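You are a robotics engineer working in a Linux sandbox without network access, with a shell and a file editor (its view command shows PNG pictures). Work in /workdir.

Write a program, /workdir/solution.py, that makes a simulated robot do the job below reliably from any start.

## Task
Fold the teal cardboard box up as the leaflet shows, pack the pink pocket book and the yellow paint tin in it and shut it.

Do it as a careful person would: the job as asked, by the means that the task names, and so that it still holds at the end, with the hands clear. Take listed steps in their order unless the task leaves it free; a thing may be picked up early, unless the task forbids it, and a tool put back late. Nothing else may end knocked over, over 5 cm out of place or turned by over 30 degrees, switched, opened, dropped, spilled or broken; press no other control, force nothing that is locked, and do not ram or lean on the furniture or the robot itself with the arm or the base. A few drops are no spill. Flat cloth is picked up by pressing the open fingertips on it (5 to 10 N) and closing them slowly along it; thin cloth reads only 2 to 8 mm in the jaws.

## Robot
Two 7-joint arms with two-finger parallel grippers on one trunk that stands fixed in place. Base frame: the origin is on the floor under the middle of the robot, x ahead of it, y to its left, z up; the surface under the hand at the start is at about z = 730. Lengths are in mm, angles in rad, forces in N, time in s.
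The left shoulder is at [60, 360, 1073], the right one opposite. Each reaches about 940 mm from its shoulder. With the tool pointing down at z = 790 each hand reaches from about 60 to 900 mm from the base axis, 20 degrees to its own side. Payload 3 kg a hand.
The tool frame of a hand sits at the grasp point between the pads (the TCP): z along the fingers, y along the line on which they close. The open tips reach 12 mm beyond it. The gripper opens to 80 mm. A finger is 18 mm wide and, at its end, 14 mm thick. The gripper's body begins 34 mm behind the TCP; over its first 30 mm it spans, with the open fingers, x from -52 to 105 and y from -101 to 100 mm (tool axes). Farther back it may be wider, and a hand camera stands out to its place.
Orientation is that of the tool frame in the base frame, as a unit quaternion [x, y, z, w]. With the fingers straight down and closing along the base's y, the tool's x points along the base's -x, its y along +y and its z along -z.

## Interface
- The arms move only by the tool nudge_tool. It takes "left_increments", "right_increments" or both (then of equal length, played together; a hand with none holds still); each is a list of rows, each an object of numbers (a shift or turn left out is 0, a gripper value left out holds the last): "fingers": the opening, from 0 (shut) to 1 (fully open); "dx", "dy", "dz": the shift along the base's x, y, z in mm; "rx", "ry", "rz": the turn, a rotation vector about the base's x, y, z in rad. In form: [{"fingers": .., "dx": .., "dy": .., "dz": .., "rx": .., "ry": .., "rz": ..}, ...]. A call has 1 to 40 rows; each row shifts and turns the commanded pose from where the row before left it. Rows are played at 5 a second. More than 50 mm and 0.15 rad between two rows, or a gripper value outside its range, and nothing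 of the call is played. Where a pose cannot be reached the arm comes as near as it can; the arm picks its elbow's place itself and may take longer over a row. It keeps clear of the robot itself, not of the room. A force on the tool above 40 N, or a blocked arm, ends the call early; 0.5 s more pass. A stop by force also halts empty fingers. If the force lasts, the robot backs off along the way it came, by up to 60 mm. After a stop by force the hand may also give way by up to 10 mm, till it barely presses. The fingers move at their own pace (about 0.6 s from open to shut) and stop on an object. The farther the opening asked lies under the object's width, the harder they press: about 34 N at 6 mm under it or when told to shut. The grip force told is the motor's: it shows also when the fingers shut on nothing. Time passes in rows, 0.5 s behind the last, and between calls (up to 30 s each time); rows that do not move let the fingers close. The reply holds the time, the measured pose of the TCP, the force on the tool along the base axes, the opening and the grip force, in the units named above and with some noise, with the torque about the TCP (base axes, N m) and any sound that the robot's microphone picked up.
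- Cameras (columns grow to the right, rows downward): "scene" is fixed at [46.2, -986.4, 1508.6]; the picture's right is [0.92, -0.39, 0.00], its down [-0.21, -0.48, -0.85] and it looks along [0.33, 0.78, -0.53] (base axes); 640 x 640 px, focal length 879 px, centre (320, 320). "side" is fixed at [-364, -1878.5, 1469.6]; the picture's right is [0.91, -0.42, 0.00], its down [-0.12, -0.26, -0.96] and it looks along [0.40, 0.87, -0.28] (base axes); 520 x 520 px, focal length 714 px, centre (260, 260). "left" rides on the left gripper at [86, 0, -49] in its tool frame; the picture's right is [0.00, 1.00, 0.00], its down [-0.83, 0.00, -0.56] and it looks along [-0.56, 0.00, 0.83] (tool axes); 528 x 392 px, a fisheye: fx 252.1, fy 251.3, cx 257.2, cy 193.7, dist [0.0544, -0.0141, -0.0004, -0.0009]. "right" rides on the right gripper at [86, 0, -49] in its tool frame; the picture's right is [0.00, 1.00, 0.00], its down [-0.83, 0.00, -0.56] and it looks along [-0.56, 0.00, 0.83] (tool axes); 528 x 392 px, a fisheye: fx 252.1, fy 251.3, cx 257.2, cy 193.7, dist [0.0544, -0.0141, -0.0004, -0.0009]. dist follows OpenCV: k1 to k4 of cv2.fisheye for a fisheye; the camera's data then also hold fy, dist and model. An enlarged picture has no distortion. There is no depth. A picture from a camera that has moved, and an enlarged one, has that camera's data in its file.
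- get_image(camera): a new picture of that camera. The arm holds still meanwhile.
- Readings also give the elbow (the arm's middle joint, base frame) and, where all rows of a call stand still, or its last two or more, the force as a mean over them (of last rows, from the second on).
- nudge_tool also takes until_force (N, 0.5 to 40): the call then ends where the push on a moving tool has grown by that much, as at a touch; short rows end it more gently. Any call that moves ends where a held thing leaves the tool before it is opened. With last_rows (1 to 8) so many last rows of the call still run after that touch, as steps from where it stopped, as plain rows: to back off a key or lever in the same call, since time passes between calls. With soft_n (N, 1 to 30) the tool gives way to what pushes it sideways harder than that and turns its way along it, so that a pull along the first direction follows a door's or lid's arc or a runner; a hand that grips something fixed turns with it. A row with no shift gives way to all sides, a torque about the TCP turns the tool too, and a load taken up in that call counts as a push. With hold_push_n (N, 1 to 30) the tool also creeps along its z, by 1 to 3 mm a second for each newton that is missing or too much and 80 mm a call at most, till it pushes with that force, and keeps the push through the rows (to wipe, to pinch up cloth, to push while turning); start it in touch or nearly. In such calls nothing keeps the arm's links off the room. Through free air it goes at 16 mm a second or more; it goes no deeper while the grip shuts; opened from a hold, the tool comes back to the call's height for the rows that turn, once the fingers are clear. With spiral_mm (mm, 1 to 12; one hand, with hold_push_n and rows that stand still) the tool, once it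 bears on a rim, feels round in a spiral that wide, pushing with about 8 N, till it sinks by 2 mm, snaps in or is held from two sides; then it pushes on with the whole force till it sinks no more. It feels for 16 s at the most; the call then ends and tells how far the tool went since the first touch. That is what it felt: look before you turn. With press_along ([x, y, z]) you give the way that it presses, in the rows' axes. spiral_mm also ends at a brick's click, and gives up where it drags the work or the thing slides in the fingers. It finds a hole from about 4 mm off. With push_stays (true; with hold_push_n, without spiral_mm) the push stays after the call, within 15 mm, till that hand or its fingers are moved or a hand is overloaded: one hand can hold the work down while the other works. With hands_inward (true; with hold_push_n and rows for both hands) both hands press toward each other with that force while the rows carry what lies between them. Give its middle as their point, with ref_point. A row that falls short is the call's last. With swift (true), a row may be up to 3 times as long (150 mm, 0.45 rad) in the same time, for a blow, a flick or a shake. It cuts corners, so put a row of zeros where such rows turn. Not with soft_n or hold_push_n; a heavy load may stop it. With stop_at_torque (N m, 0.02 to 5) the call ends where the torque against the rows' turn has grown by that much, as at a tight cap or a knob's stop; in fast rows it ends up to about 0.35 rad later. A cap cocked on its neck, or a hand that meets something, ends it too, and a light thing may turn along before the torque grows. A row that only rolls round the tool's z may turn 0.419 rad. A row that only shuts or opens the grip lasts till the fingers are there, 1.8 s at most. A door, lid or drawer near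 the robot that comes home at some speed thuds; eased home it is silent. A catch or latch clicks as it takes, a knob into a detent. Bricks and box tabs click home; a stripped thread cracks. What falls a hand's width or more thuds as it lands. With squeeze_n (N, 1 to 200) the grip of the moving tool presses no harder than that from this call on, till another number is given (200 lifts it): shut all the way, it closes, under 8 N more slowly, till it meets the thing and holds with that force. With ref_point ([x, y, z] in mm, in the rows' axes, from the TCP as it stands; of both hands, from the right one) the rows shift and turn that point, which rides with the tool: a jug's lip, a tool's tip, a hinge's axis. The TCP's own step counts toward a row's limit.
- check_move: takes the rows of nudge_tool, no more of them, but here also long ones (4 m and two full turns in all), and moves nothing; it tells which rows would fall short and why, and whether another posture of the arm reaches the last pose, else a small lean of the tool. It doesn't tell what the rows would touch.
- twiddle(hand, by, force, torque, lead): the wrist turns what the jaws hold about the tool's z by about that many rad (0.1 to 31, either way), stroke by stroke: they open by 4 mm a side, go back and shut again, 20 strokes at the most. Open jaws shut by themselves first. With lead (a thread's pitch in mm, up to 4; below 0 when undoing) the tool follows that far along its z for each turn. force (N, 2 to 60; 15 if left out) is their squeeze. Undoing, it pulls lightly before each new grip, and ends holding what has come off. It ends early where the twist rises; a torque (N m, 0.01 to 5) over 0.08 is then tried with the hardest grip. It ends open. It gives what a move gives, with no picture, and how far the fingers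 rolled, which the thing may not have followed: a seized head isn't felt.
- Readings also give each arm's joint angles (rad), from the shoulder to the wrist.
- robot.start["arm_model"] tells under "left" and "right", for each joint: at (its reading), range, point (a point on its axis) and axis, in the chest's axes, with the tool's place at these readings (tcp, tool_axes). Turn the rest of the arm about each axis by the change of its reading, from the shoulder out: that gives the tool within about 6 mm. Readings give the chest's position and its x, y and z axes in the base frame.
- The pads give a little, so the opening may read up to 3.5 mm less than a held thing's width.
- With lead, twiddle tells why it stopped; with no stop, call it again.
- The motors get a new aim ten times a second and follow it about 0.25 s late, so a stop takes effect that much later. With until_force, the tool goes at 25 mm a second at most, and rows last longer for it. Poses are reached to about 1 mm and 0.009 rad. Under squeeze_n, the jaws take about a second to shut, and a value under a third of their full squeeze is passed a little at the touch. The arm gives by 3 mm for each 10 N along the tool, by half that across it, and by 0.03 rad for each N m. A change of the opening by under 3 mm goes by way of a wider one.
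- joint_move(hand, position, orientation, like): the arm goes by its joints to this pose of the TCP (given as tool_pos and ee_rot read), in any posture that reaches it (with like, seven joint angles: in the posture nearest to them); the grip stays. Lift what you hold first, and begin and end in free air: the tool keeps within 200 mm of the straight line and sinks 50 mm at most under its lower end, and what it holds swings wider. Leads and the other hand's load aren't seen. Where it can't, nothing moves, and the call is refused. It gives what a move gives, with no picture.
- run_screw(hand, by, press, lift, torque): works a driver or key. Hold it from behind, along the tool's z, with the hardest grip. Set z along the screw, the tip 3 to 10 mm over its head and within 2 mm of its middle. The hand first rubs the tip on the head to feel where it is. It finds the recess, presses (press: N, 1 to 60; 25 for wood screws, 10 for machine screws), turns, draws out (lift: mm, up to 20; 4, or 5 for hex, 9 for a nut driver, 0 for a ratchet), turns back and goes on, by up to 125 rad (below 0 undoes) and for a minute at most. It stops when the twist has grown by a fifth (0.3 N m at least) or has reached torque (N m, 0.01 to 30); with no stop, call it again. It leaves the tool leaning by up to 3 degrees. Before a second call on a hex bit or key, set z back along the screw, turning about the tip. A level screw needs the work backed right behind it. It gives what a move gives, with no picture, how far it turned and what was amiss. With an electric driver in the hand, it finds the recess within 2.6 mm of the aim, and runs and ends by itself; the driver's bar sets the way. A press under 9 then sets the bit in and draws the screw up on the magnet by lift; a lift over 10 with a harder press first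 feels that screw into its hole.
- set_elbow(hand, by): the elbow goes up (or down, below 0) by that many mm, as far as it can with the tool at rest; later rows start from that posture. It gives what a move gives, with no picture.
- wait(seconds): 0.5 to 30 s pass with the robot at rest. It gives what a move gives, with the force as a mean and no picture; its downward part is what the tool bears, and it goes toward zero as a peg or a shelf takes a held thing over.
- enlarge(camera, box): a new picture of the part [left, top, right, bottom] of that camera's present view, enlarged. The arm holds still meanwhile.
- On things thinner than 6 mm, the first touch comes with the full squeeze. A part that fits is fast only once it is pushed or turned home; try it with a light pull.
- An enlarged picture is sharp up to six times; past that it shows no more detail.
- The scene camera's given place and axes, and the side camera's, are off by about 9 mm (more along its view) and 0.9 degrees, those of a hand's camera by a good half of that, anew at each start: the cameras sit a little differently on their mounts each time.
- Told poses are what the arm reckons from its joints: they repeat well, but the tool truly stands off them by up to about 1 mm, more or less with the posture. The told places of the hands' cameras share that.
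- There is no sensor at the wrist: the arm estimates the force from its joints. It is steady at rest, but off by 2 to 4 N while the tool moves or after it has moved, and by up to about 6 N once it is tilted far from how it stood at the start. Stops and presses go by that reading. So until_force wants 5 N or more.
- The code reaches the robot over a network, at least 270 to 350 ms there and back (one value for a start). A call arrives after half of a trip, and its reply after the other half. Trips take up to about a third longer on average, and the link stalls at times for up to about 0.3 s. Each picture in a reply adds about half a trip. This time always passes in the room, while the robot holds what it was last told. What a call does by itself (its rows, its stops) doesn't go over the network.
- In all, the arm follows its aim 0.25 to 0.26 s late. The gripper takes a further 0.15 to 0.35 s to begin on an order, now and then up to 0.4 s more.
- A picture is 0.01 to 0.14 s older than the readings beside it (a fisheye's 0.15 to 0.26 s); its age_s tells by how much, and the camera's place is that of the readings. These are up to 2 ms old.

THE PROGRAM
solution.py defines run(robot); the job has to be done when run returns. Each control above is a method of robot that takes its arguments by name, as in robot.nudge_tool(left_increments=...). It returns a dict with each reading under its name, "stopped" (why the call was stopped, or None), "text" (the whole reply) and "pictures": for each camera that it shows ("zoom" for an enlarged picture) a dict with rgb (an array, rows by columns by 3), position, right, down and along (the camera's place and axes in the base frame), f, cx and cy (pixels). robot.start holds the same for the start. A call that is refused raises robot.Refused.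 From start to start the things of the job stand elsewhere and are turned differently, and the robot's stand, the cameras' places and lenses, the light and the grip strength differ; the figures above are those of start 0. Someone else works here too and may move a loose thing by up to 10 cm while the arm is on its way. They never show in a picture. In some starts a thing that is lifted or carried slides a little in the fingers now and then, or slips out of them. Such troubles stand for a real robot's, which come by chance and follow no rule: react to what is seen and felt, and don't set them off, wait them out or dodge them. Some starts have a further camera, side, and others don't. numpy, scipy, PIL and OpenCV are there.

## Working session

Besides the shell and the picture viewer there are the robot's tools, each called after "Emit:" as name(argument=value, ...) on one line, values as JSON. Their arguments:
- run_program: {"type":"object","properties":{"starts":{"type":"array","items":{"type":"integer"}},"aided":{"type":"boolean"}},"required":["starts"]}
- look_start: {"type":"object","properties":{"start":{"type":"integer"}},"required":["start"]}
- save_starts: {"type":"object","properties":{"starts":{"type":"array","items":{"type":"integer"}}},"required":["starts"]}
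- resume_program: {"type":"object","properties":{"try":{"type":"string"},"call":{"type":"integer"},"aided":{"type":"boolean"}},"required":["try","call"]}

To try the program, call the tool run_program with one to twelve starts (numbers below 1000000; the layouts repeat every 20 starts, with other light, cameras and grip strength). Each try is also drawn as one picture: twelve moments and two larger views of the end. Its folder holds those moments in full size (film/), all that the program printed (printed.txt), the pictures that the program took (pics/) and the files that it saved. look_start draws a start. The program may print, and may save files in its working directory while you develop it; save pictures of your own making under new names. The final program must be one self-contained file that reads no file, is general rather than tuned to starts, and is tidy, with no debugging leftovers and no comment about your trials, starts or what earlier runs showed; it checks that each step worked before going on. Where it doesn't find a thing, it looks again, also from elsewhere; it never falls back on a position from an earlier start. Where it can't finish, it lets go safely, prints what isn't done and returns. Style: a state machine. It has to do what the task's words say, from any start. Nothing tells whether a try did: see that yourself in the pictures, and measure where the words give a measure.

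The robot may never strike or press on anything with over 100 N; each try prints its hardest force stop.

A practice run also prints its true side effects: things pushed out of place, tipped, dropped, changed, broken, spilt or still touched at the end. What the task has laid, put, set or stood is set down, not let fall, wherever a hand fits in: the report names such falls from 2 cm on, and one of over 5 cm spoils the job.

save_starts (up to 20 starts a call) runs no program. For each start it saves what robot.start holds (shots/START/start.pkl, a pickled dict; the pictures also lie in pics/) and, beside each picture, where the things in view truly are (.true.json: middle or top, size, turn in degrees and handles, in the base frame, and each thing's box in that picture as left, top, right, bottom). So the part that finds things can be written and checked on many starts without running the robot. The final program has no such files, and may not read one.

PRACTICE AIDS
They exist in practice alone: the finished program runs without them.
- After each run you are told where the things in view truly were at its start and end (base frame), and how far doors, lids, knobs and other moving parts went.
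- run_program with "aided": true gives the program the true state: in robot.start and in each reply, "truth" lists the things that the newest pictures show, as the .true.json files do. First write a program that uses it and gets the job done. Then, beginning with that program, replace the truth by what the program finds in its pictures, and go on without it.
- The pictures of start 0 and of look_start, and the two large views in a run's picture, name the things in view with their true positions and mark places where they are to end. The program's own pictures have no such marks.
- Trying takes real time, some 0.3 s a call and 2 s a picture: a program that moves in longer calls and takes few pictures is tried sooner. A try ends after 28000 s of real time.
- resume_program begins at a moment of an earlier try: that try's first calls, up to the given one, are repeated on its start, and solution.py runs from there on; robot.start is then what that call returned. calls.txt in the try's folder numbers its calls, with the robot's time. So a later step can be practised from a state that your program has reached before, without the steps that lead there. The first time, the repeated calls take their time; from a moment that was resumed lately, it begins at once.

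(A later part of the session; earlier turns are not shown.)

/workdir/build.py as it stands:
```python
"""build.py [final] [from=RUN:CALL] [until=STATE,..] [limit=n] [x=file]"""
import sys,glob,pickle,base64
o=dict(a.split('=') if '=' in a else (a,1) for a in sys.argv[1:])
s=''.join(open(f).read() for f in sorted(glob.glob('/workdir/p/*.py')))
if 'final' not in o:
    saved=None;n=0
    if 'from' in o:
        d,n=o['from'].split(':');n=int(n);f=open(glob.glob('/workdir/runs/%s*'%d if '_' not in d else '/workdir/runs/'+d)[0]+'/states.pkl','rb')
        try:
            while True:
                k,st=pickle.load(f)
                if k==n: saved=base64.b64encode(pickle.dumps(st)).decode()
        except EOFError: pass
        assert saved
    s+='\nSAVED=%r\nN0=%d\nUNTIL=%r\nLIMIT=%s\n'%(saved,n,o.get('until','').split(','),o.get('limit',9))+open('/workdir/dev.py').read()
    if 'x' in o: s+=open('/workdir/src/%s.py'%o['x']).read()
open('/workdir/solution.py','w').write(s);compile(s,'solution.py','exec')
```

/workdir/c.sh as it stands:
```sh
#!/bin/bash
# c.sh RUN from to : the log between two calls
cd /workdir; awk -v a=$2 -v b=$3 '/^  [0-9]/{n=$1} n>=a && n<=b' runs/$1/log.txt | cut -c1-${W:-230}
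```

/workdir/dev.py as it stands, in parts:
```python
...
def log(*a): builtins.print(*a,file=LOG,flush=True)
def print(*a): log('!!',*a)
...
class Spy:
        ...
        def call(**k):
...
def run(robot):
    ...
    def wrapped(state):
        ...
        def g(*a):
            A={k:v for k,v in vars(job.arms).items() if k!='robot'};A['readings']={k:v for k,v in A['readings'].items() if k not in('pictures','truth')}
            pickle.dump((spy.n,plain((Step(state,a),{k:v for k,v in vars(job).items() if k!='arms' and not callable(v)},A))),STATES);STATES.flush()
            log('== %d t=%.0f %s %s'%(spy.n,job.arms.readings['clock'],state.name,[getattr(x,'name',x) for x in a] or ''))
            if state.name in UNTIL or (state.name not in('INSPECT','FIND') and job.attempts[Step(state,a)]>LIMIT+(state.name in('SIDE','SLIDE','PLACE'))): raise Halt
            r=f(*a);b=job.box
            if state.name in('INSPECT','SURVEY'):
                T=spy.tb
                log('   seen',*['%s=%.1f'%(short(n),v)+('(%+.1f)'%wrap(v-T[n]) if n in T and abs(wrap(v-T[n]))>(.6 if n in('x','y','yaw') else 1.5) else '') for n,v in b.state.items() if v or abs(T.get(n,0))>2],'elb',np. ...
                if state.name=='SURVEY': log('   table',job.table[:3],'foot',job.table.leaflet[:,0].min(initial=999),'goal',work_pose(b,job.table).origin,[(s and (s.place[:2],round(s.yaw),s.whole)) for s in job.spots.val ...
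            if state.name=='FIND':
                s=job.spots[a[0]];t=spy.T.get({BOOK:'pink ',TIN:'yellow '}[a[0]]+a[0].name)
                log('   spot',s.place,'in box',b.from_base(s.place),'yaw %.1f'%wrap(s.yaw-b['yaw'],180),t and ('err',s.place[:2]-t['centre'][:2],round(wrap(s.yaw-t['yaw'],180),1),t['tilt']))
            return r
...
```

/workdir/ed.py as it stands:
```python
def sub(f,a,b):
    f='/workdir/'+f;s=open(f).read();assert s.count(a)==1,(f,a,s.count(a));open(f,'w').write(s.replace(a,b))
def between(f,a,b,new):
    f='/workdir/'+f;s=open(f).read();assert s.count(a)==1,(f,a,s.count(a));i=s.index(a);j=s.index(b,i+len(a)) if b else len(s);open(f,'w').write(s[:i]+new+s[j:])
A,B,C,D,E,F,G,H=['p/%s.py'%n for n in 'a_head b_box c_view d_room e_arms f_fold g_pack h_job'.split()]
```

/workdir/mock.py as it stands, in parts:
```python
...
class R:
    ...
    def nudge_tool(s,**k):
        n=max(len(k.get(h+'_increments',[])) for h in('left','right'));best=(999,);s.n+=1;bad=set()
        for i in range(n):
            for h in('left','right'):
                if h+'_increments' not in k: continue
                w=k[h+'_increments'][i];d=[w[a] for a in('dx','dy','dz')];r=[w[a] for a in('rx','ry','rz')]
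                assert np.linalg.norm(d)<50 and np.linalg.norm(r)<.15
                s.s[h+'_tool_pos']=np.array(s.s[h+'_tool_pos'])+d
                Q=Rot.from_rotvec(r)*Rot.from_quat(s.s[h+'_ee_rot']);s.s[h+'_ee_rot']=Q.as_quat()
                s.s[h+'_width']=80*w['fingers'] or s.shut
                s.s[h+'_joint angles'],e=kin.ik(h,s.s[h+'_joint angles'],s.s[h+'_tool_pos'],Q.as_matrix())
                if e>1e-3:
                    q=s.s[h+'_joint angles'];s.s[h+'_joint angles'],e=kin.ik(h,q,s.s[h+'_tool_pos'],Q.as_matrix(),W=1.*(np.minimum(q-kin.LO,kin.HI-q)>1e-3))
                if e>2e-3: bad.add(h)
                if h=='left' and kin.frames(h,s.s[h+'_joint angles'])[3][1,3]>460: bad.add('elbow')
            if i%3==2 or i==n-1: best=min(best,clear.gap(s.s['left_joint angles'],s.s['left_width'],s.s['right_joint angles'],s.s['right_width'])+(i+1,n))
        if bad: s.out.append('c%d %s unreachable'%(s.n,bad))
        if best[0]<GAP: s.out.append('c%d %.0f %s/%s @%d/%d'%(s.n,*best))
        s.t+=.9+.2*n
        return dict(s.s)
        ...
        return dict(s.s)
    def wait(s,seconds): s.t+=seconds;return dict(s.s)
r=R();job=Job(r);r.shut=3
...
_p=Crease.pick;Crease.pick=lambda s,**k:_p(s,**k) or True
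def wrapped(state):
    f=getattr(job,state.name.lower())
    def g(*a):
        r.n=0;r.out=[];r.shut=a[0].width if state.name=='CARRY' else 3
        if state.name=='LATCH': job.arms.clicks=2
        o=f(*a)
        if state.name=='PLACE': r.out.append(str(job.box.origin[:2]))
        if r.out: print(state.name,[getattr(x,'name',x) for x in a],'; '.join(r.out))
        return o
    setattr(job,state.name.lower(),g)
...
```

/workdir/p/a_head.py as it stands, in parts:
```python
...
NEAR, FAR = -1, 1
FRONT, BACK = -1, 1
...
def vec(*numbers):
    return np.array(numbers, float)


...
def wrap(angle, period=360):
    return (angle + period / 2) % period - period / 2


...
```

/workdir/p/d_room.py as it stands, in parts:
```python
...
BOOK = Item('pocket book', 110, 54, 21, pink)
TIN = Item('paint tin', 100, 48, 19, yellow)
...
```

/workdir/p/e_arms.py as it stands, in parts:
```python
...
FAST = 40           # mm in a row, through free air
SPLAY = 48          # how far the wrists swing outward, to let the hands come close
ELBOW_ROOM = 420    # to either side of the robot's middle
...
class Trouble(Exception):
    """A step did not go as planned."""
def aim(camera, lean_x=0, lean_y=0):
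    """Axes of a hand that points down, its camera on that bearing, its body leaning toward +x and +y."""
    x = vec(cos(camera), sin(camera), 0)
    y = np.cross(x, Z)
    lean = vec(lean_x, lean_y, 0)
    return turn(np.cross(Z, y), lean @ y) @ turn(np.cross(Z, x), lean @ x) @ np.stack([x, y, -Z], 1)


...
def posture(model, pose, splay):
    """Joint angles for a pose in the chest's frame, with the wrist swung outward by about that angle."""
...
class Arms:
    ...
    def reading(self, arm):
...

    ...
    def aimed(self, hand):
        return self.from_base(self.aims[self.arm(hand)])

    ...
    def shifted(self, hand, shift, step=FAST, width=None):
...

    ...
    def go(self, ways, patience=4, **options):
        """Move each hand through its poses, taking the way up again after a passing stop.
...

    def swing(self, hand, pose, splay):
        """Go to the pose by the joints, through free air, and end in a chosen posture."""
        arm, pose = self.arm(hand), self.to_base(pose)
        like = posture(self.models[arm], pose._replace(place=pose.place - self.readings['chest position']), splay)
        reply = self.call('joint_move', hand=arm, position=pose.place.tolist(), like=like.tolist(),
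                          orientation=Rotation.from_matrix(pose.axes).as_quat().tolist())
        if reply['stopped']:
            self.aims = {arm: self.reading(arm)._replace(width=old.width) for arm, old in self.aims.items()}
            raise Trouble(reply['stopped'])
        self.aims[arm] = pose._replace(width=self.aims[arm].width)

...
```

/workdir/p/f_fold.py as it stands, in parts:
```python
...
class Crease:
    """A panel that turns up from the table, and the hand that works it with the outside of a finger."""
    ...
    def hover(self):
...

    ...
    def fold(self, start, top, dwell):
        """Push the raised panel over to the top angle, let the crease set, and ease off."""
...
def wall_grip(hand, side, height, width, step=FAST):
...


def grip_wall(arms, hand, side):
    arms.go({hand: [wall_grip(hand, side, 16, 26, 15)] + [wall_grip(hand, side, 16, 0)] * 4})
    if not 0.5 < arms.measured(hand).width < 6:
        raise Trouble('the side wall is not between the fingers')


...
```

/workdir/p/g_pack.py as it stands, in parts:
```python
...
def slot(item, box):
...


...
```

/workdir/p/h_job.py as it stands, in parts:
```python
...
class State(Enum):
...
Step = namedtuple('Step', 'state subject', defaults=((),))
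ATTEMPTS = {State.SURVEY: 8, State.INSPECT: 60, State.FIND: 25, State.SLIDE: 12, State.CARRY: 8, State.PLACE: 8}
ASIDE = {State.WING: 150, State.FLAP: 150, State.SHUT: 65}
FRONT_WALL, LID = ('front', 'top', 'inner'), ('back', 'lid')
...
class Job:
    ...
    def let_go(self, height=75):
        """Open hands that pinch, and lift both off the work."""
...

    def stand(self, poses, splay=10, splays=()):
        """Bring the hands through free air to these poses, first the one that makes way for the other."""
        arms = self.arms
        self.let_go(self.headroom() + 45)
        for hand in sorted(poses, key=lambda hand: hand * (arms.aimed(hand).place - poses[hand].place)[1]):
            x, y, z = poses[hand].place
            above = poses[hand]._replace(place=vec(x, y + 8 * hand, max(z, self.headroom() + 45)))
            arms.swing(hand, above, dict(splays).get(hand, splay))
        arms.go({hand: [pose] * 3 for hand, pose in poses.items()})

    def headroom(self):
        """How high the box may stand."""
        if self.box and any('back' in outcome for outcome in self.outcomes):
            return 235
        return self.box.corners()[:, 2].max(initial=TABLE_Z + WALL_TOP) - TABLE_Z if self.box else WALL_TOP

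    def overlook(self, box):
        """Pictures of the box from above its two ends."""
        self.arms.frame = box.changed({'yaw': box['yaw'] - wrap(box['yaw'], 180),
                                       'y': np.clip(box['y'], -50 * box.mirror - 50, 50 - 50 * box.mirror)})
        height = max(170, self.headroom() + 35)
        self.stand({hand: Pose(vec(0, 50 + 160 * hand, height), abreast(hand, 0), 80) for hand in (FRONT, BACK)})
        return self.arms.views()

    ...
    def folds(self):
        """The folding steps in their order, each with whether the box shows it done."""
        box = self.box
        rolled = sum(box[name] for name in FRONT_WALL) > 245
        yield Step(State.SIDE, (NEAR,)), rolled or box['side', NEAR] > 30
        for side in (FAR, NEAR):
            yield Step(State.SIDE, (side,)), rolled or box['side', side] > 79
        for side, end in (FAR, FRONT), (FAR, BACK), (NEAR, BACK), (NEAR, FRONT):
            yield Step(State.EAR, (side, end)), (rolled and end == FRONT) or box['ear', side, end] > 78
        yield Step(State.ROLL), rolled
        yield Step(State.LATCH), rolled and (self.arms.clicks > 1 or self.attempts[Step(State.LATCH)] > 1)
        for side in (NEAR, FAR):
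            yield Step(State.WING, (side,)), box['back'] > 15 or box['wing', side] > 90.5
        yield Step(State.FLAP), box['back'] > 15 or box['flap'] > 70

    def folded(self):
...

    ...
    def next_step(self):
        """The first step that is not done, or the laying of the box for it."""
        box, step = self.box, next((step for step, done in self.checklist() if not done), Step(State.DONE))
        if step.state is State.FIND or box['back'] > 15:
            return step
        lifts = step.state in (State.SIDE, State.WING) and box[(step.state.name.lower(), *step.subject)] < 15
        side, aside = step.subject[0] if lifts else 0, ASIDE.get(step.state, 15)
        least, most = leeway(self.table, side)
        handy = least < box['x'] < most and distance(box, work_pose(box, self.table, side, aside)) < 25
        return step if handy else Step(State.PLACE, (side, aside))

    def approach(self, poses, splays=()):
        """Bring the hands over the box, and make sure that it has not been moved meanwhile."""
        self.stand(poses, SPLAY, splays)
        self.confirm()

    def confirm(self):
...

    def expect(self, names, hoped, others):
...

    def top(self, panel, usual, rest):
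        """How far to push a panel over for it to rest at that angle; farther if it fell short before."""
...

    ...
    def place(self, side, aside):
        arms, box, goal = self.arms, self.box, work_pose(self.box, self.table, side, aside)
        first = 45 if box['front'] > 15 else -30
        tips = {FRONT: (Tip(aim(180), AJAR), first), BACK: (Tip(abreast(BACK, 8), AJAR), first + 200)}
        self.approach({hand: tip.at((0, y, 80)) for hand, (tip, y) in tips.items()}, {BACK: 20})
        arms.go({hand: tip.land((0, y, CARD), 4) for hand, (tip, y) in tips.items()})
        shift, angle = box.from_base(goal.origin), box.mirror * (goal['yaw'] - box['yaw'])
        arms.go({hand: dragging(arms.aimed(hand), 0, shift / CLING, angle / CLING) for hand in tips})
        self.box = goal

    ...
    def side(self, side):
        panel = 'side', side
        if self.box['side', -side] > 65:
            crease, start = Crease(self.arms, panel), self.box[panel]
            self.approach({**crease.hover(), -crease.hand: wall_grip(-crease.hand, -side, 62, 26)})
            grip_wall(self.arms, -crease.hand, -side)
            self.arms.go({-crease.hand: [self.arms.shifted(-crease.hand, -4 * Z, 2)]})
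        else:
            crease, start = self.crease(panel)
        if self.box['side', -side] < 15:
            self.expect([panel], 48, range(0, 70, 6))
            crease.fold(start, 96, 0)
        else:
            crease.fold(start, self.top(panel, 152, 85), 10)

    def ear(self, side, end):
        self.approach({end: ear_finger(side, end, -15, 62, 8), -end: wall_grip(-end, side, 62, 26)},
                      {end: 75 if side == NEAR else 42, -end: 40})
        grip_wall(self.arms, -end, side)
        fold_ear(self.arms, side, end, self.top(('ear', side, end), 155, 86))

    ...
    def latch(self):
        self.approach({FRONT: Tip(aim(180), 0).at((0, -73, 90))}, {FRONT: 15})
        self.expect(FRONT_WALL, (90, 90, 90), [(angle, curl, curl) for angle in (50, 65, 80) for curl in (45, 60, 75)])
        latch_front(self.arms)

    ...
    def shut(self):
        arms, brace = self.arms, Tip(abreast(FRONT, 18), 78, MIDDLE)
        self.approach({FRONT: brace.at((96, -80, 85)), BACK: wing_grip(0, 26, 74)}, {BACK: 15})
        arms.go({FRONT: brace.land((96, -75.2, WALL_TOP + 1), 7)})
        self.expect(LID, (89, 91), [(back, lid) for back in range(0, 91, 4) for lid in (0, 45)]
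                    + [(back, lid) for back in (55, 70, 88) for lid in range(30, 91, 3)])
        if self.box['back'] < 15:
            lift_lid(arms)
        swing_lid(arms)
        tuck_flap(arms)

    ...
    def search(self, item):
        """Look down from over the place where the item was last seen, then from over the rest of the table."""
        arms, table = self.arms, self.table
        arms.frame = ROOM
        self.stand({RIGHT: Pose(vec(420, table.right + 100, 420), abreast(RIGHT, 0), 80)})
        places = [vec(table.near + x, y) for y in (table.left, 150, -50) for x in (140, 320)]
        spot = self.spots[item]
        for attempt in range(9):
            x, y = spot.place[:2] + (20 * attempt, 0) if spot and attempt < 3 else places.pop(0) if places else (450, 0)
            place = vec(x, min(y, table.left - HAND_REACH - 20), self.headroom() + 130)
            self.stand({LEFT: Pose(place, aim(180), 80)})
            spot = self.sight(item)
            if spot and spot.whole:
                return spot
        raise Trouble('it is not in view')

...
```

```bash
cd /workdir && python3 - <<'EOF'
from ed import *
between(E,"    def swing(self, hand, pose, splay):","    def wait(",'''    def splay(self, hand, angle):
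        """Swing the wrist outward by that angle, if it is far from it. The hand must be well clear of things."""
        arm = self.arm(hand)
        pose = self.aims[arm]
        like = posture(self.models[arm], pose._replace(place=pose.place - self.readings['chest position']), angle)
        if np.abs(like - self.readings[arm + '_joint angles']).max() > 0.15:
            with suppress(self.robot.Refused):
                reply = self.call('joint_move', hand=arm, position=pose.place.tolist(), like=like.tolist(),
                                  orientation=Rotation.from_matrix(pose.axes).as_quat().tolist())
                if reply['stopped']:
                    self.aims = {arm: self.reading(arm)._replace(width=old.width) for arm, old in self.aims.items()}
                    raise Trouble(reply['stopped'])

''')
between(H,"    def stand(self, poses","    def headroom",'''    def stand(self, poses):
        """Bring the hands through free air to these poses, turning each wrist the way its range allows."""
        height = self.headroom() + 25
        self.let_go(height)
        ways = {}
        for hand, pose in poses.items():
            start = self.arms.aimed(hand)
            first, last = (wrap(hand * np.degrees(np.arctan2(axes[1, 0], axes[0, 0])) - 140) + 140
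                           for axes in (start.axes, pose.axes))
            between = pose._replace(place=(start.place + pose.place) / 2, axes=aim(hand * (first + last) / 2))
            ways[hand] = [between, pose] if abs(last - first) > 150 else [pose]
        self.arms.go(ways)

''')
between(H,"        self.stand(poses, SPLAY, splays)","        self.confirm()",'''        for hand in poses:
            self.arms.splay(hand, float(os.environ['S1']) + dict(splays).get(hand, 0))
        self.stand(poses)
''')
sub(H,"""'y': np.clip(box['y'], -50 * box.mirror - 50, 50 - 50 * box.mirror)})""","""'x': max(box['x'], 480), 'y': np.clip(box['y'], *(vec(-30, 30) - 50 * box.mirror))})""")
sub(H,",\n                      {end: 75 if side == NEAR else 42, -end: 40})",",\n {end: float(os.environ['S2']) if side == NEAR else 0})")
sub(H,", {FRONT: 15})",")");sub(H,", {BACK: 20})",")");sub(H,"{BACK: 15})","{BACK: -15})")
sub('mock.py',"        if state.name=='PLACE': r.out.append(str(job.box.origin[:2]))\n","")
sub('mock.py',"        if best[0]<GAP:","        if best[0]<GAP and not {best[1],best[2]}<={'body','block'}:")
sub('mock.py',"def wrapped(state):","if os.environ.get('NOPACK'):\n    job.packed={BOOK,TIN};job.spots={i:slot(i,job.box) for i in job.packed};in_the_way=lambda *a:False;in_box=lambda *a:True\ndef wrapped(state):")
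EOF
cat > mm.sh <<'EOF'
cd /workdir; for a in "222/561 1;234/600 -1" "260/624 1;333/687 1" "380/750 -1;426/801 1"; do (python3 mock.py ${a%;*} ${1:-3} > tmp/m1.txt 2>&1 & python3 mock.py ${a#*;} ${1:-3} > tmp/m2.txt 2>&1; wait); for i in 1 2; do echo -n "- "; python3 - tmp/m$i.txt <<'PY'
import sys,re
o=[]
for l in open(sys.argv[1]):
    if 'Error' in l or 'Not done' in l or 'File' in l: o.append(l)
    m=re.match(r'([A-Z]+) \[(.*?)\] (.*)',l)
    if m:
        g=[int(x) for x in re.findall(r' (-?\d+) \w+/',m[3])]
        o.append(m[1][:4]+''.join('-+'[x[0]!='-'] for x in m[2].split(', ') if x in('1','-1'))+(':%d'%min(g) if g else '')+('E' if 'elbow' in l else '')+('U' if re.search("'(left|right)'|bad",l) else ''))
print(*o)
PY
done; done
EOF
export NOPACK=1; for S in "20 0" "28 0" "36 0" "32 10"; do export S1=${S% *} S2=${S#* }; echo "## $S"; bash mm.sh; done
```

```text
## 20 0
- PLAC-:-37 INSP:-26 SIDE-:-21 PLAC+:-17 INSP:-10 SIDE+:-95 INSP:-29 SIDE-:-6 EAR+-:-66 INSP:-16 EAR++:-33 EAR-+:-67 INSP:-58 EAR--:-34 PLAC-:-32 INSP:-28 WING-:-48 INSP:-3 WING+:-63 INSP:-60 SHUT:-81 INSP:-6
- PLAC-:-20 INSP:-12 SIDE-:-12 SIDE+:-84 INSP:-7 SIDE-:0 EAR+-:-67 INSP:-21 EAR++:-30 EAR-+:-86 INSP:-59 EAR--:-17 PLAC-:-50 INSP:-44 WING-:-43 INSP:-8 WING+:-66 INSP:-64 SHUT:-93 INSP:-14
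- PLAC-:-18 INSP:-15 SIDE-:-20 INSP:3 SIDE+:-85 INSP:-10 SIDE-:-4 EAR+-:-71 INSP:-25 EAR++:-30 EAR-+:-59 INSP:-40 EAR--:-26 PLAC-:-25 INSP:-20 WING-:-44 INSP:-5 WING+:-72 INSP:-72 FLAP:-8 SHUT:-40 INSPE
- SIDE-:-30 INSP:-10 PLAC+:-15 INSP:-12 SIDE+:-41 INSP:-13 SIDE-:-2 EAR+-:-57 INSP:-25 EAR++:-31 INSP:-8 EAR-+:-85 INSP:-38 EAR--:-38 WING-:-43 INSP:-16 WING+:-73 INSP:-73 FLAP:-14 SHUT:-86 INSP:-19
- SIDE-:-19 INSP:-2 SIDE+:-39 INSP:-4 EAR+-:-56 INSP:-17 EAR++:-21 EAR-+:-69 INSP:-18 EAR--:-22 ROLL:1 WING-:-41 INSP:-9 WING+:-76 INSP:-59 FLAP:-28 SHUT:-84 INSP:-23
- SIDE-:-18 INSP:-1 SIDE+:-26 INSP:-3 EAR+-:-44 INSP:-6 EAR++:-20 EAR-+:-39 EAR--:-18 ROLL:-1 WING-:-24 WING+:-73 INSP:-51 FLAP:-28 SHUT:-76 INSP:-16
## 28 0
- SIDE-:-31 EAR-+:-32 EAR--:-16 WING-:-34 WING+:-36 INSP:-31U INSPE SHUT:-67 INSP:3
- EAR-+:-22 WING-:-18 WING+:-31 INSP:-30 SHUT:-60
- EAR--:-1 WING-:-30 WING+:-40 INSP:-37 SHUT:-6 INSPE
- WING-:-4 WING+:-22 INSP:-17 SHUT:-49
- WING+:-9 SHUT:-39
- WING+:-1 SHUT:-20
## 36 0
- EAR--:-8 INSPE SHUTE
- INSPE
- 
- 
- 
- 
## 32 10
- WING-:-3 INSPU INSPE
- 
- SHUTE INSPE
- SHUT:-15
- SHUT:-21
- SHUT:-4
```

```bash
cd /workdir && W=190 ./c.sh 068_start0 72 75; W=190 ./c.sh 068_start0 87 93;  W=190 ./c.sh 068_start0 104 107; sed -i 's/{BACK: -15})/{BACK: float(os.environ["S3"])})/' p/h_job.py; export NOPACK=1; for S in "38 0 0" "38 8 -12" "42 0 0"; do read S1 S2 S3 <<< $S; export S1 S2 S3; echo "## $S"; bash mm.sh; done
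```

```text
  72 f[-46 -22 16] e[-0.1 0.4 10.3] F[-4 -3 31] w36 b[149 22 32] e[-0.5 -0.1 -0.1] F[-1 1 0] w5 | sF=21
  73 f[-46 -22 16] e[-0.1 0.6 10.3] F[-3 -7 30] w36 b[70 23 44] e[6.2 0.8 7.6] F[11 5 16] w5 | sF=136 eFf=-2 eFb=-2
  74 f[-46 -22 16] e[-0.4 0.6 10.3] F[-4 -5 31] w36 b[69 23 44] e[5.9 0.8 7.1] F[11 4 14] w5 | eFf=-4 eFb=-4
  75 f[-46 -22 16] e[-0.3 0.9 10.2] F[-4 -4 29] w36 b[127 22 78] e[-0.4 -0.3 0.3] F[0 1 -1] w5 | sF=81 eFf=-1 eFb=-1
== 75 t=162 INSPECT 
  87 b[83 41 29] e[0.1 0.2 -0.6] F[-2 0 1] w2 | sF=87 z=1
  88 b[83 41 29] e[0.2 0.3 3.3] F[-3 1 9] w2 | z=0
  89 f[-65 -23 38] e[-2.5 -0.8 2.2] F[-8 -4 9] w4 b[86 41 29] e[2.8 0.9 3.3] F[3 1 5] w2 | x=390 ya=-179 sN=140 eNb=-5 eNf=-5
  90 f[-64 -23 38] e[-1.5 -0.3 1.4] F[-6 -3 8] w4 b[86 41 29] e[2.9 1. 3.3] F[3 2 6] w2 | sN=143 eNb=-14 eNf=-14
  91 f[-126 -22 77] e[0.7 0.4 0.1] F[0 -1 2] w6 b[84 41 29] e[1.3 0.4 3.3] F[1 0 6] w2 | x=388 sN=85 eNb=-1 eNf=-1
== 91 t=202 INSPECT 
  92 b[86 38 29] e[1.4 0.2 3.3] F[-2 1 0] w25 | sF=81
  93 f[-128 -18 96] e[-0.2 0.1 0. ] F[0 -2 2] w6 b[83 38 96] e[-0.8 0.1 0.3] F[-2 0 0] w25 |
  104 b[83 40 29] e[-0.2 -0.1 -0.6] F[-1 1 0] w2 | x=387 sF=87 z=1
  105 f[51 -103 74] e[0.2 -0.3 -0.3] F[-1 -2 0] w5 | eFf=86 z=0
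== 105 t=236 INSPECT 
  106 b[84 38 29] e[-0.2 -0.2 -0.5] F[-1 1 0] w25 | sF=81 z=1
  107 f[48 -105 96] e[0.1 0.1 -0.3] F[0 0 -1] w5 b[84 38 96] e[-0.3 0.3 0.2] F[-1 1 0] w25 |
## 38 0 0
- EAR--:-2 ROLLU INSPE
- INSPE
- 
- 
- 
- 
## 38 8 -12
- ROLLU INSPE
- INSPE
- 
- 
- 
- 
## 42 0 0
- ROLLU INSPE
- SHUTE INSPE
- 
- INSPE
- 
- WING+E INSPE
```

```bash
cd /workdir && python3 - <<'EOF'
from ed import *
sub(H,"float(os.environ['S1']) + dict(splays).get(hand, 0)","dict(splays).get(hand, SPLAY)")
sub(H,",\n {end: float(os.environ['S2']) if side == NEAR else 0})",",\n                      {end: SPLAY + 8 * (side == NEAR)})")
sub(H,'float(os.environ["S3"])',"SPLAY - 12")
sub(E,"SPLAY = 48","SPLAY = 38")
sub(H,"""        for side in (FAR, NEAR):
            yield Step(State.SIDE, (side,)), rolled or box['side', side] > 79""","""        yield Step(State.SIDE, (FAR,)), rolled or box['side', FAR] > 65
        for side in (NEAR, FAR):
            begun = any(box['ear', side, end] > 30 for side in (NEAR, FAR) for end in (FRONT, BACK))
            yield Step(State.SIDE, (side,)), rolled or box['side', side] > (76 if begun else 82)""")
between(H,"        if self.box['side', -side] > 65:","    def ear(",'''        if self.box[panel] > 15 and self.box['side', -side] > 65:
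            crease = Crease(self.arms, panel)
            self.approach({**crease.hover(), -crease.hand: wall_grip(-crease.hand, -side, 62, 32)})
            grip_wall(self.arms, -crease.hand, -side)
            self.arms.go({-crease.hand: [self.arms.shifted(-crease.hand, -4 * Z, 2)]})
            crease.fold(self.box[panel], self.top(panel, 153, 86), 10)
        else:
            crease, start = self.crease(panel)
            self.expect([panel], 46 if side == NEAR else 76, range(0, 90, 6))
            crease.fold(start, *((96, 0) if side == NEAR else (140, 8)))

''')
sub(F,"[wall_grip(hand, side, 16, 26, 15)]","[wall_grip(hand, side, 16, 32, 15)]")
sub(H,"wall_grip(-end, side, 62, 26)","wall_grip(-end, side, 62, 32)")
sub(H,"if step.state is State.FIND or box['back'] > 15:","if step.state is State.FIND and not self.folded() or box['back'] > 15:")
sub(H,"State.FLAP: 150, ","State.FLAP: 150, State.FIND: 65, ")
sub(H,"vec(420, table.right + 100, 420)","vec(380, table.right + 55, 420)")
sub('dev.py',"job.table[:3]","vec(*job.table[:3])")
sub('dev.py',"LIMIT+(state.name in('SIDE','SLIDE','PLACE'))","LIMIT+2*(state.name in('SIDE','SLIDE','PLACE'))")
EOF
unset NOPACK; bash mm.sh;  python3 build.py limit=2
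```

```text
- ROLLU INSPE
- FINDE SLIDE FINDE CARRE FINDE CARRE INSPE INSPE
- FINDE CARRE CARRE
- FINDE SLIDE FINDE CARRE FINDE CARRE INSPE
- CARRE CARRE
- SLIDE CARRE CARRE
```

Emit:
run_program(starts=[16,0], aided=true)

```text
start 16: the program ran to its end; ended at 403 s after 178 calls; force stops 1, the hardest at 40 N; side effects: none; picture: runs/069_start16/film.png
truly, at the start (base frame, mm): teal cardboard box middle [464.0, -48.0, 731.0], turned 3.0 degrees; pink pocket book middle [451.0, 388.0, 740.0], turned 88.0 degrees; teal cardboard box inside top [464.0, -47.0, 733.0], turned 3.0 degrees; yellow paint tin middle [569.0, 335.0, 739.0], turned -33.0 degrees; teal cardboard box right front ear middle [574.0, -145.0, 731.0], turned to -0.0 degrees (shut 90.0, open 0.0); teal cardboard box front wall middle [469.0, -149.0, 731.0], turned to -0.0 degrees (shut 90.0, open 0.0); teal cardboard box wall top middle [470.0, -176.0, 731.0], turned to -0.0 degrees (shut 90.0, open 0.0); teal cardboard box inner wall middle [472.0, -203.0, 731.0], turned to 0.0 degrees (shut 90.0, open 0.0); teal cardboard box right side middle [569.0, -43.0, 731.0], turned to -0.0 degrees (shut 90.0, open 0.0); teal cardboard box left front ear middle [364.0, -156.0, 731.0], turned to -0.0 degrees (shut 90.0, open 0.0); teal cardboard box left side middle [358.0, -54.0, 731.0], turned to -0.0 degrees (shut 90.0, open 0.0); teal cardboard box right back ear middle [564.0, 57.0, 731.0], turned to 0.0 degrees (shut 90.0, open 0.0); teal cardboard box back wall middle [459.0, 52.0, 731.0], turned to -0.0 degrees (shut 90.0, open 0.0); teal cardboard box lid flap middle [449.0, 239.0, 731.0], turned to 0.0 degrees (shut 90.0, open 0.0); box leaflet middle [810.0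, -33.0, 863.0], turned -80.0 degrees; teal cardboard box lid middle [454.0, 148.0, 731.0], turned to 0.0 degrees (shut 90.0, open 0.0)
truly, at the end (base frame, mm): teal cardboard box middle [477.0, -53.0, 732.0], turned 2.0 degrees; pink pocket book middle [451.0, 388.0, 740.0], turned 88.0 degrees; teal cardboard box inside top [477.0, -51.0, 733.0], turned 2.0 degrees; yellow paint tin middle [569.0, 335.0, 739.0], turned -33.0 degrees; teal cardboard box wall top middle [479.0, -126.0, 780.0], turned to 80.7 degrees (shut 90.0, open 0.0); teal cardboard box front wall middle [479.0, -130.0, 756.0], turned to 89.5 degrees (shut 90.0, open 0.0); teal cardboard box inner wall middle [479.0, -122.0, 757.0], turned to 98.4 degrees (shut 90.0, open 0.0); teal cardboard box right front ear middle [532.0, -124.0, 756.0], turned to 89.6 degrees (shut 90.0, open 0.0); teal cardboard box left front ear middle [426.0, -128.0, 756.0], turned to 89.6 degrees (shut 90.0, open 0.0); teal cardboard box lid middle [470.0, 143.0, 731.0], turned to 0.0 degrees (shut 90.0, open 0.0); teal cardboard box lid flap middle [467.0, 234.0, 732.0], turned to 0.1 degrees (shut 90.0, open 0.0); teal cardboard box right lid wing middle [566.0, 149.0, 732.0], turned to 0.2 degrees (shut 90.0, open 0.0); teal cardboard box left lid wing middle [375.0, 143.0, 732.0], turned to 0.2 degrees (shut 90.0, open 0.0); teal cardboard box right side middle [559.0, -50.0, 756.0], turned to 88.7 degrees (shut 90.0, open 0.0); teal cardboard box left side middle [395.0, -55.0, 756.0], turned to 88.7 degrees (shut 90.0, open 0.0); teal cardboard box back wall middle [473.0, 48.0, 732.0], turned to -0.0 degrees (shut 90.0, open 0.0)
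truly, parts that move: teal cardboard box right front ear turns from 90 (shut) to 0 (open) degrees: -0 at the start, -16.5 to 92.3 on the way, 89.6 at the end; teal cardboard box front wall turns from 90 (shut) to 0 (open) degrees: -0 at the start, -0 to 90.6 on the way, 89.5 at the end; teal cardboard box wall top turns from 90 (shut) to 0 (open) degrees: -0 at the start, -0 to 98.2 on the way, 80.7 at the end; teal cardboard box inner wall turns from 90 (shut) to 0 (open) degrees: 0 at the start, 0 to 106.9 on the way, 98.4 at the end; teal cardboard box right side turns from 90 (shut) to 0 (open) degrees: -0 at the start, -0 to 143.7 on the way, 88.7 at the end; teal cardboard box left front ear turns from 90 (shut) to 0 (open) degrees: -0 at the start, -20.4 to 92.2 on the way, 89.6 at the end; teal cardboard box left side turns from 90 (shut) to 0 (open) degrees: -0 at the start, -0 to 145.3 on the way, 88.7 at the end; teal cardboard box right back ear turns from 90 (shut) to 0 (open) degrees: 0 at the start, -16.9 to 84.5 on the way, 83.7 at the end

start 0: the program ran to its end; ended at 644 s after 280 calls; force stops 0; side effects: none; picture: runs/069_start0/film.png
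truly, at the start (base frame, mm): teal cardboard box middle [433.0, -8.0, 731.0], turned -170.0 degrees; pink pocket book middle [385.0, 450.0, 740.0], turned -47.0 degrees; teal cardboard box inside top [433.0, -9.0, 733.0], turned -170.0 degrees; yellow paint tin middle [508.0, 322.0, 739.0], turned 170.0 degrees; box leaflet middle [696.0, 101.0, 863.0], turned -89.0 degrees; teal cardboard box left side middle [537.0, 11.0, 731.0], turned to -0.0 degrees (shut 90.0, open 0.0); teal cardboard box left back ear middle [554.0, -88.0, 731.0], turned to 0.0 degrees (shut 90.0, open 0.0); teal cardboard box left front ear middle [519.0, 112.0, 731.0], turned to -0.0 degrees (shut 90.0, open 0.0); teal cardboard box front wall middle [416.0, 92.0, 731.0], turned to -0.0 degrees (shut 90.0, open 0.0); teal cardboard box back wall middle [451.0, -107.0, 731.0], turned to -0.0 degrees (shut 90.0, open 0.0); teal cardboard box wall top middle [411.0, 119.0, 731.0], turned to -0.0 degrees (shut 90.0, open 0.0); teal cardboard box left lid wing middle [562.0, -187.0, 731.0], turned to 0.0 degrees (shut 90.0, open 0.0); teal cardboard box inner wall middle [406.0, 145.0, 731.0], turned to 0.0 degrees (shut 90.0, open 0.0); teal cardboard box lid middle [467.0, -201.0, 731.0], turned to 0.0 degrees (shut 90.0, open 0.0); teal cardboard box right side middle [329.0, -26.0, 731.0], turned to 0.0 degrees (shut 90.0, open 0.0); teal cardboard box right back ear middle [347.0, -125.0, 731.0], turned to 0.0 degrees (shut 90.0, open 0.0)
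truly, at the end (base frame, mm): teal cardboard box middle [383.0, 53.0, 732.0], turned 180.0 degrees; pink pocket book middle [385.0, 450.0, 740.0], turned -47.0 degrees; teal cardboard box inside top [383.0, 51.0, 733.0], turned 180.0 degrees; yellow paint tin middle [508.0, 322.0, 739.0], turned 170.0 degrees; teal cardboard box left lid wing middle [459.0, -146.0, 750.0], turned to 93.7 degrees (shut 90.0, open 0.0); teal cardboard box left front ear middle [435.0, 126.0, 756.0], turned to 89.6 degrees (shut 90.0, open 0.0); teal cardboard box wall top middle [383.0, 126.0, 780.0], turned to 88.3 degrees (shut 90.0, open 0.0); teal cardboard box front wall middle [383.0, 130.0, 756.0], turned to 89.4 degrees (shut 90.0, open 0.0); teal cardboard box inner wall middle [383.0, 123.0, 756.0], turned to 90.8 degrees (shut 90.0, open 0.0); teal cardboard box left side middle [465.0, 53.0, 756.0], turned to 89.1 degrees (shut 90.0, open 0.0); teal cardboard box lid flap middle [383.0, -219.0, 751.0], turned to 78.1 degrees (shut 90.0, open 0.0); teal cardboard box lid middle [383.0, -143.0, 731.0], turned to 0.0 degrees (shut 90.0, open 0.0); teal cardboard box left back ear middle [438.0, -22.0, 756.0], turned to 85.6 degrees (shut 90.0, open 0.0); teal cardboard box right front ear middle [330.0, 126.0, 756.0], turned to 89.6 degrees (shut 90.0, open 0.0); teal cardboard box back wall middle [383.0, -48.0, 732.0], turned to -0.0 degrees (shut 90.0, open 0.0); teal cardboard box right lid wing middle [307.0, -146.0, 750.0], turned to 93.8 degrees (shut 90.0, open 0.0)
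truly, parts that move: teal cardboard box left side turns from 90 (shut) to 0 (open) degrees: -0 at the start, -0 to 144.7 on the way, 89.1 at the end; teal cardboard box left back ear turns from 90 (shut) to 0 (open) degrees: 0 at the start, -19.3 to 86.6 on the way, 85.6 at the end; teal cardboard box left front ear turns from 90 (shut) to 0 (open) degrees: -0 at the start, -18.9 to 90.6 on the way, 89.6 at the end; teal cardboard box front wall turns from 90 (shut) to 0 (open) degrees: -0 at the start, -0 to 90.5 on the way, 89.4 at the end; teal cardboard box back wall turns from 90 (shut) to 0 (open) degrees: -0 at the start, -1.1 to 0.6 on the way, -0 at the end; teal cardboard box wall top turns from 90 (shut) to 0 (open) degrees: -0 at the start, -0 to 97.6 on the way, 88.3 at the end; teal cardboard box left lid wing turns from 90 (shut) to 0 (open) degrees: 0 at the start, 0 to 158.6 on the way, 93.7 at the end; teal cardboard box inner wall turns from 90 (shut) to 0 (open) degrees: 0 at the start, -0.9 to 108.7 on the way, 90.8 at the end
```

```bash
cd /workdir; cat > s.sh <<'EOF'
#!/bin/bash
# s.sh RUNGLOB [fromcall] : summary of the logs
cd /workdir; for d in runs/$1*; do echo "#### $d $(tail -1 $d/calls.txt)"; grep -E '^==|^!!|##|^   (seen|table|spot)|^halted|Error|^  File' $d/log.txt | grep -v '^==.*INSPECT' | python3 -c "
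import sys,re
last={};n=0;N=int('${2:-0}')
for l in sys.stdin:
    l=l.rstrip()
    if l.startswith('=='): n=int(l.split()[1])
    if l.startswith('   seen'):
        o=[]
        for k,v,e in re.findall(r'(\w+)=(-?[\d.]+)(\([^)]*\))?',l):
            if e and abs(float(e[1:-1]))<(2.2 if k in('x','y') else 1 if k=='ya' else 3): e=''
            if e or abs(float(v)-last.get(k,0))>2.5: o.append('%s=%.0f%s'%(k,float(v),e));last[k]=float(v)
        if n>=N: print(' >',*o,end='')
    elif n<N: pass
    elif l.startswith('=='): print(' | '+re.sub(r' t=\d+|[][,\x27]','',l[3:]).strip(),end='')
    elif '##' in l: print('\n   ',l.split()[0],l[l.index('##'):][:110].replace(' (the readings are from after the stop)','').replace('the force on the tool passed its limit ',''),end='')
    else: print('\n'+l[:(60 if 'table' in l[:9] else 150)],end='')
print()"; done
EOF
./s.sh 069
```

```text
#### runs/069_start0 280 643.7 s get_image
 | 0 SURVEY > x=433 y=-9 ya=-170
   table [ 240. -312.  537.] foot 597.0 goal [381.   3. 730. > | 12 PLACE -1 15 > x=391 y=1 ya=-176 | 23 PLACE -1 15 > x=385 | 32 SIDE -1 > sN=48(+3.4) | 46 PLACE 1 15 > sN=48(+4.0) x=380 ya=-179 | 56 SIDE 1 > sN=48(+3.9) sF=78 | 71 SIDE -1 > sN=86 eNf=0(+7.5) eNb=0(+7.6) | 84 SIDE 1 > eNf=0(+7.4) eNb=0(+7.6) sF=85 eFf=0(+6.7) eFb=0(+6.9) | 97 EAR 1 -1 > eNf=0(+7.4) eNb=0(+7.6) eFf=86 eFb=0(+6.9) | 107 EAR 1 1 > eNf=0(+7.4) eNb=0(+7.6) eFb=89 | 117 EAR -1 1 > eNf=0(+7.4) eNb=86 | 128 EAR -1 -1 > sN=89 eNf=87 | 138 ROLL
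    152 ## stopped in row 2 (left hand): the held thing left the tool; the commanded pose is now the measured one
    154 ## stopped in row 2 (left hand): the held thing left the tool; the commanded pose is now the measured one > fr=87(-3.0) to=84(+10.2) in=90(-15.5) eNf=87(-3.0) sF=88 eFf=85(-4.3) x=376 | 167 LATCH
    172 ## heard: click, click > fr=90 to=84(-4.3) eNf=87(-3.0) eFf=85(-4.3) | 177 PLACE -1 150 > fr=93(+3.5) to=84(-4.4) eNf=87(-3.0) eFf=85(-4.3) x=384 y=133 | 187 WING -1 > fr=93(+3.4) to=84(-4.5) eNf=87(-3.0) wN=95 eFf=86(-3.5) | 203 WING 1 > to=84(-4.5) eNf=87(-3.0) eFf=86(-3.5) wF=94 x=380 y=131(-2.5) | 219 FLAP > to=84(-4.6) fl=80 eNf=87(-3.0) eFf=86(-3.5) y=130(-2.4) | 234 PLACE 0 65 > fr=89 to=84(-4.8) fl=83(+4.6) sN=92(+3.2) eNf=87(-3.0) eNb=88(+4.3) eFf=86(-3.5) y=49(-4.2) | 244 FIND pocket book
    246 ## the left forearm leant on something, up to 31 N ## stopped in row 6 (left hand): the arm was blocked (forea
    247 ## the left forearm leant on something, up to 36 N ## stopped in row 5 (left hand): the arm was blocked (forea
!! Could not pack the pocket book: stopped in row 5 (left hand): the arm was blocked (forearm on something outside); the commanded pose is now the mea > to=84(-4.8) fl=82(+3.7) eNf=87(-3.0) eNb=89(+4.9) eFf=86(-3.5) y=49(-4.1) | 250 FIND pocket book
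    252 ## the left forearm leant on something, up to 42 N ## stopped in row 7 (left hand): the arm was blocked (forea
    253 ## the left forearm leant on something, up to 42 N ## stopped in row 5 (left hand): the arm was blocked (forea
!! Could not pack the pocket book: stopped in row 5 (left hand): the arm was blocked (forearm on something outside); the commanded pose is now the mea > to=84(-4.8) fl=82(+4.1) eNf=87(-3.0) eNb=88(+4.6) eFf=86(-3.5) y=49(-4.2) | 256 FIND pocket book
    258 ## the left forearm leant on something, up to 32 N ## stopped in row 8 (left hand): the arm was blocked (forea
    259 ## the left forearm leant on something, up to 45 N ## stopped in row 6 (left hand): the arm was blocked (forea
!! Could not pack the pocket book: stopped in row 6 (left hand): the arm was blocked (forearm on something outside); the commanded pose is now the mea > to=83(-4.9) eNf=87(-3.0) eNb=88(+4.3) eFf=86(-3.4) y=50(-3.3) | 262 FIND pocket book
    264 ## the left forearm leant on something, up to 37 N ## stopped in row 9 (left hand): the arm was blocked (forea
    265 ## the left forearm leant on something, up to 39 N ## stopped in row 3 (left hand): the arm was blocked (forea
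!! Could not pack the pocket book: stopped in row 3 (left hand): the arm was blocked (forearm on something outside); the commanded pose is now the mea
!! Could not see how far the box is folded: it is not where it was. Looking again. | 268 SURVEY
    269 ## the left forearm leant on something, up to 56 N ## stopped in row 13 (left hand): the arm was blocked; the 
    270 ## the left forearm leant on something, up to 18 N ## stopped in row 3 (left hand): the arm was blocked (forea
!! Could not find the box: stopped in row 3 (left hand): the arm was blocked (forearm on something outside); the commanded pose is now the measured on
    271 ## the left forearm leant on something, up to 30 N ## stopped in row 3 (left hand): the arm was blocked; the c
    272 ## the left forearm leant on something, up to 18 N > to=83(-5.1) fl=82(+4.3) eNf=87(-3.0) eNb=89(+5.3) eFf=86(-3.4) y=49(-4.3) | 274 FIND pocket book
    276 ## the left forearm leant on something, up to 30 N ## stopped in row 8 (left hand): the arm was blocked (forea
    277 ## the left forearm leant on something, up to 42 N ## stopped in row 3 (left hand): the arm was blocked (forea
!! Could not pack the pocket book: stopped in row 3 (left hand): the arm was blocked (forearm on something outside); the commanded pose is now the mea
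!! Could not see how far the box is folded: it is not where it was. Looking again. | 280 SURVEY
halted
#### runs/069_start16 178 402.9 s get_image
 | 0 SURVEY > x=464 y=-47 ya=3
   table [ 336. -309.  546.] foot 687.0 goal [474. -54. 730. > | 12 PLACE -1 15
    19 ## stopped in row 6 (right hand): at 40 N (the readings are from after  > x=481 y=-53 | 24 SIDE -1 > sN=46 | 38 PLACE 1 15 > x=473 | 47 SIDE 1 > sF=78 | 62 SIDE -1 > sN=87 eNf=0(+7.6) eNb=0(+7.9) | 75 SIDE 1 > eNf=0(+7.6) eNb=0(+7.9) sF=85 eFf=0(+4.6) eFb=0(+4.9) x=476 | 88 EAR 1 -1 > eNf=0(+7.6) eNb=0(+7.9) eFf=87 eFb=0(+4.9) | 98 EAR 1 1 > eNf=0(+7.6) eNb=0(+7.9) eFb=103(+18.1) | 108 EAR -1 1 > eNf=0(+7.5) eNb=89 eFb=103(+18.3) x=480 | 119 EAR -1 -1 > eNf=84 eFb=103(+18.4) | 129 ROLL > fr=93(+3.0) to=47(-28.8) in=53(-49.7) sN=90 eNf=85(-4.9) sF=89 eFf=86(-3.2) eFb=103(+19.1) | 155 ROLL
    169 ## heard: click, click > to=47(-34.1) in=53(-45.0) eNf=86(-4.0) eFf=86(-3.2) eFb=103(+19.2) x=478 | 178 ROLL
halted
```

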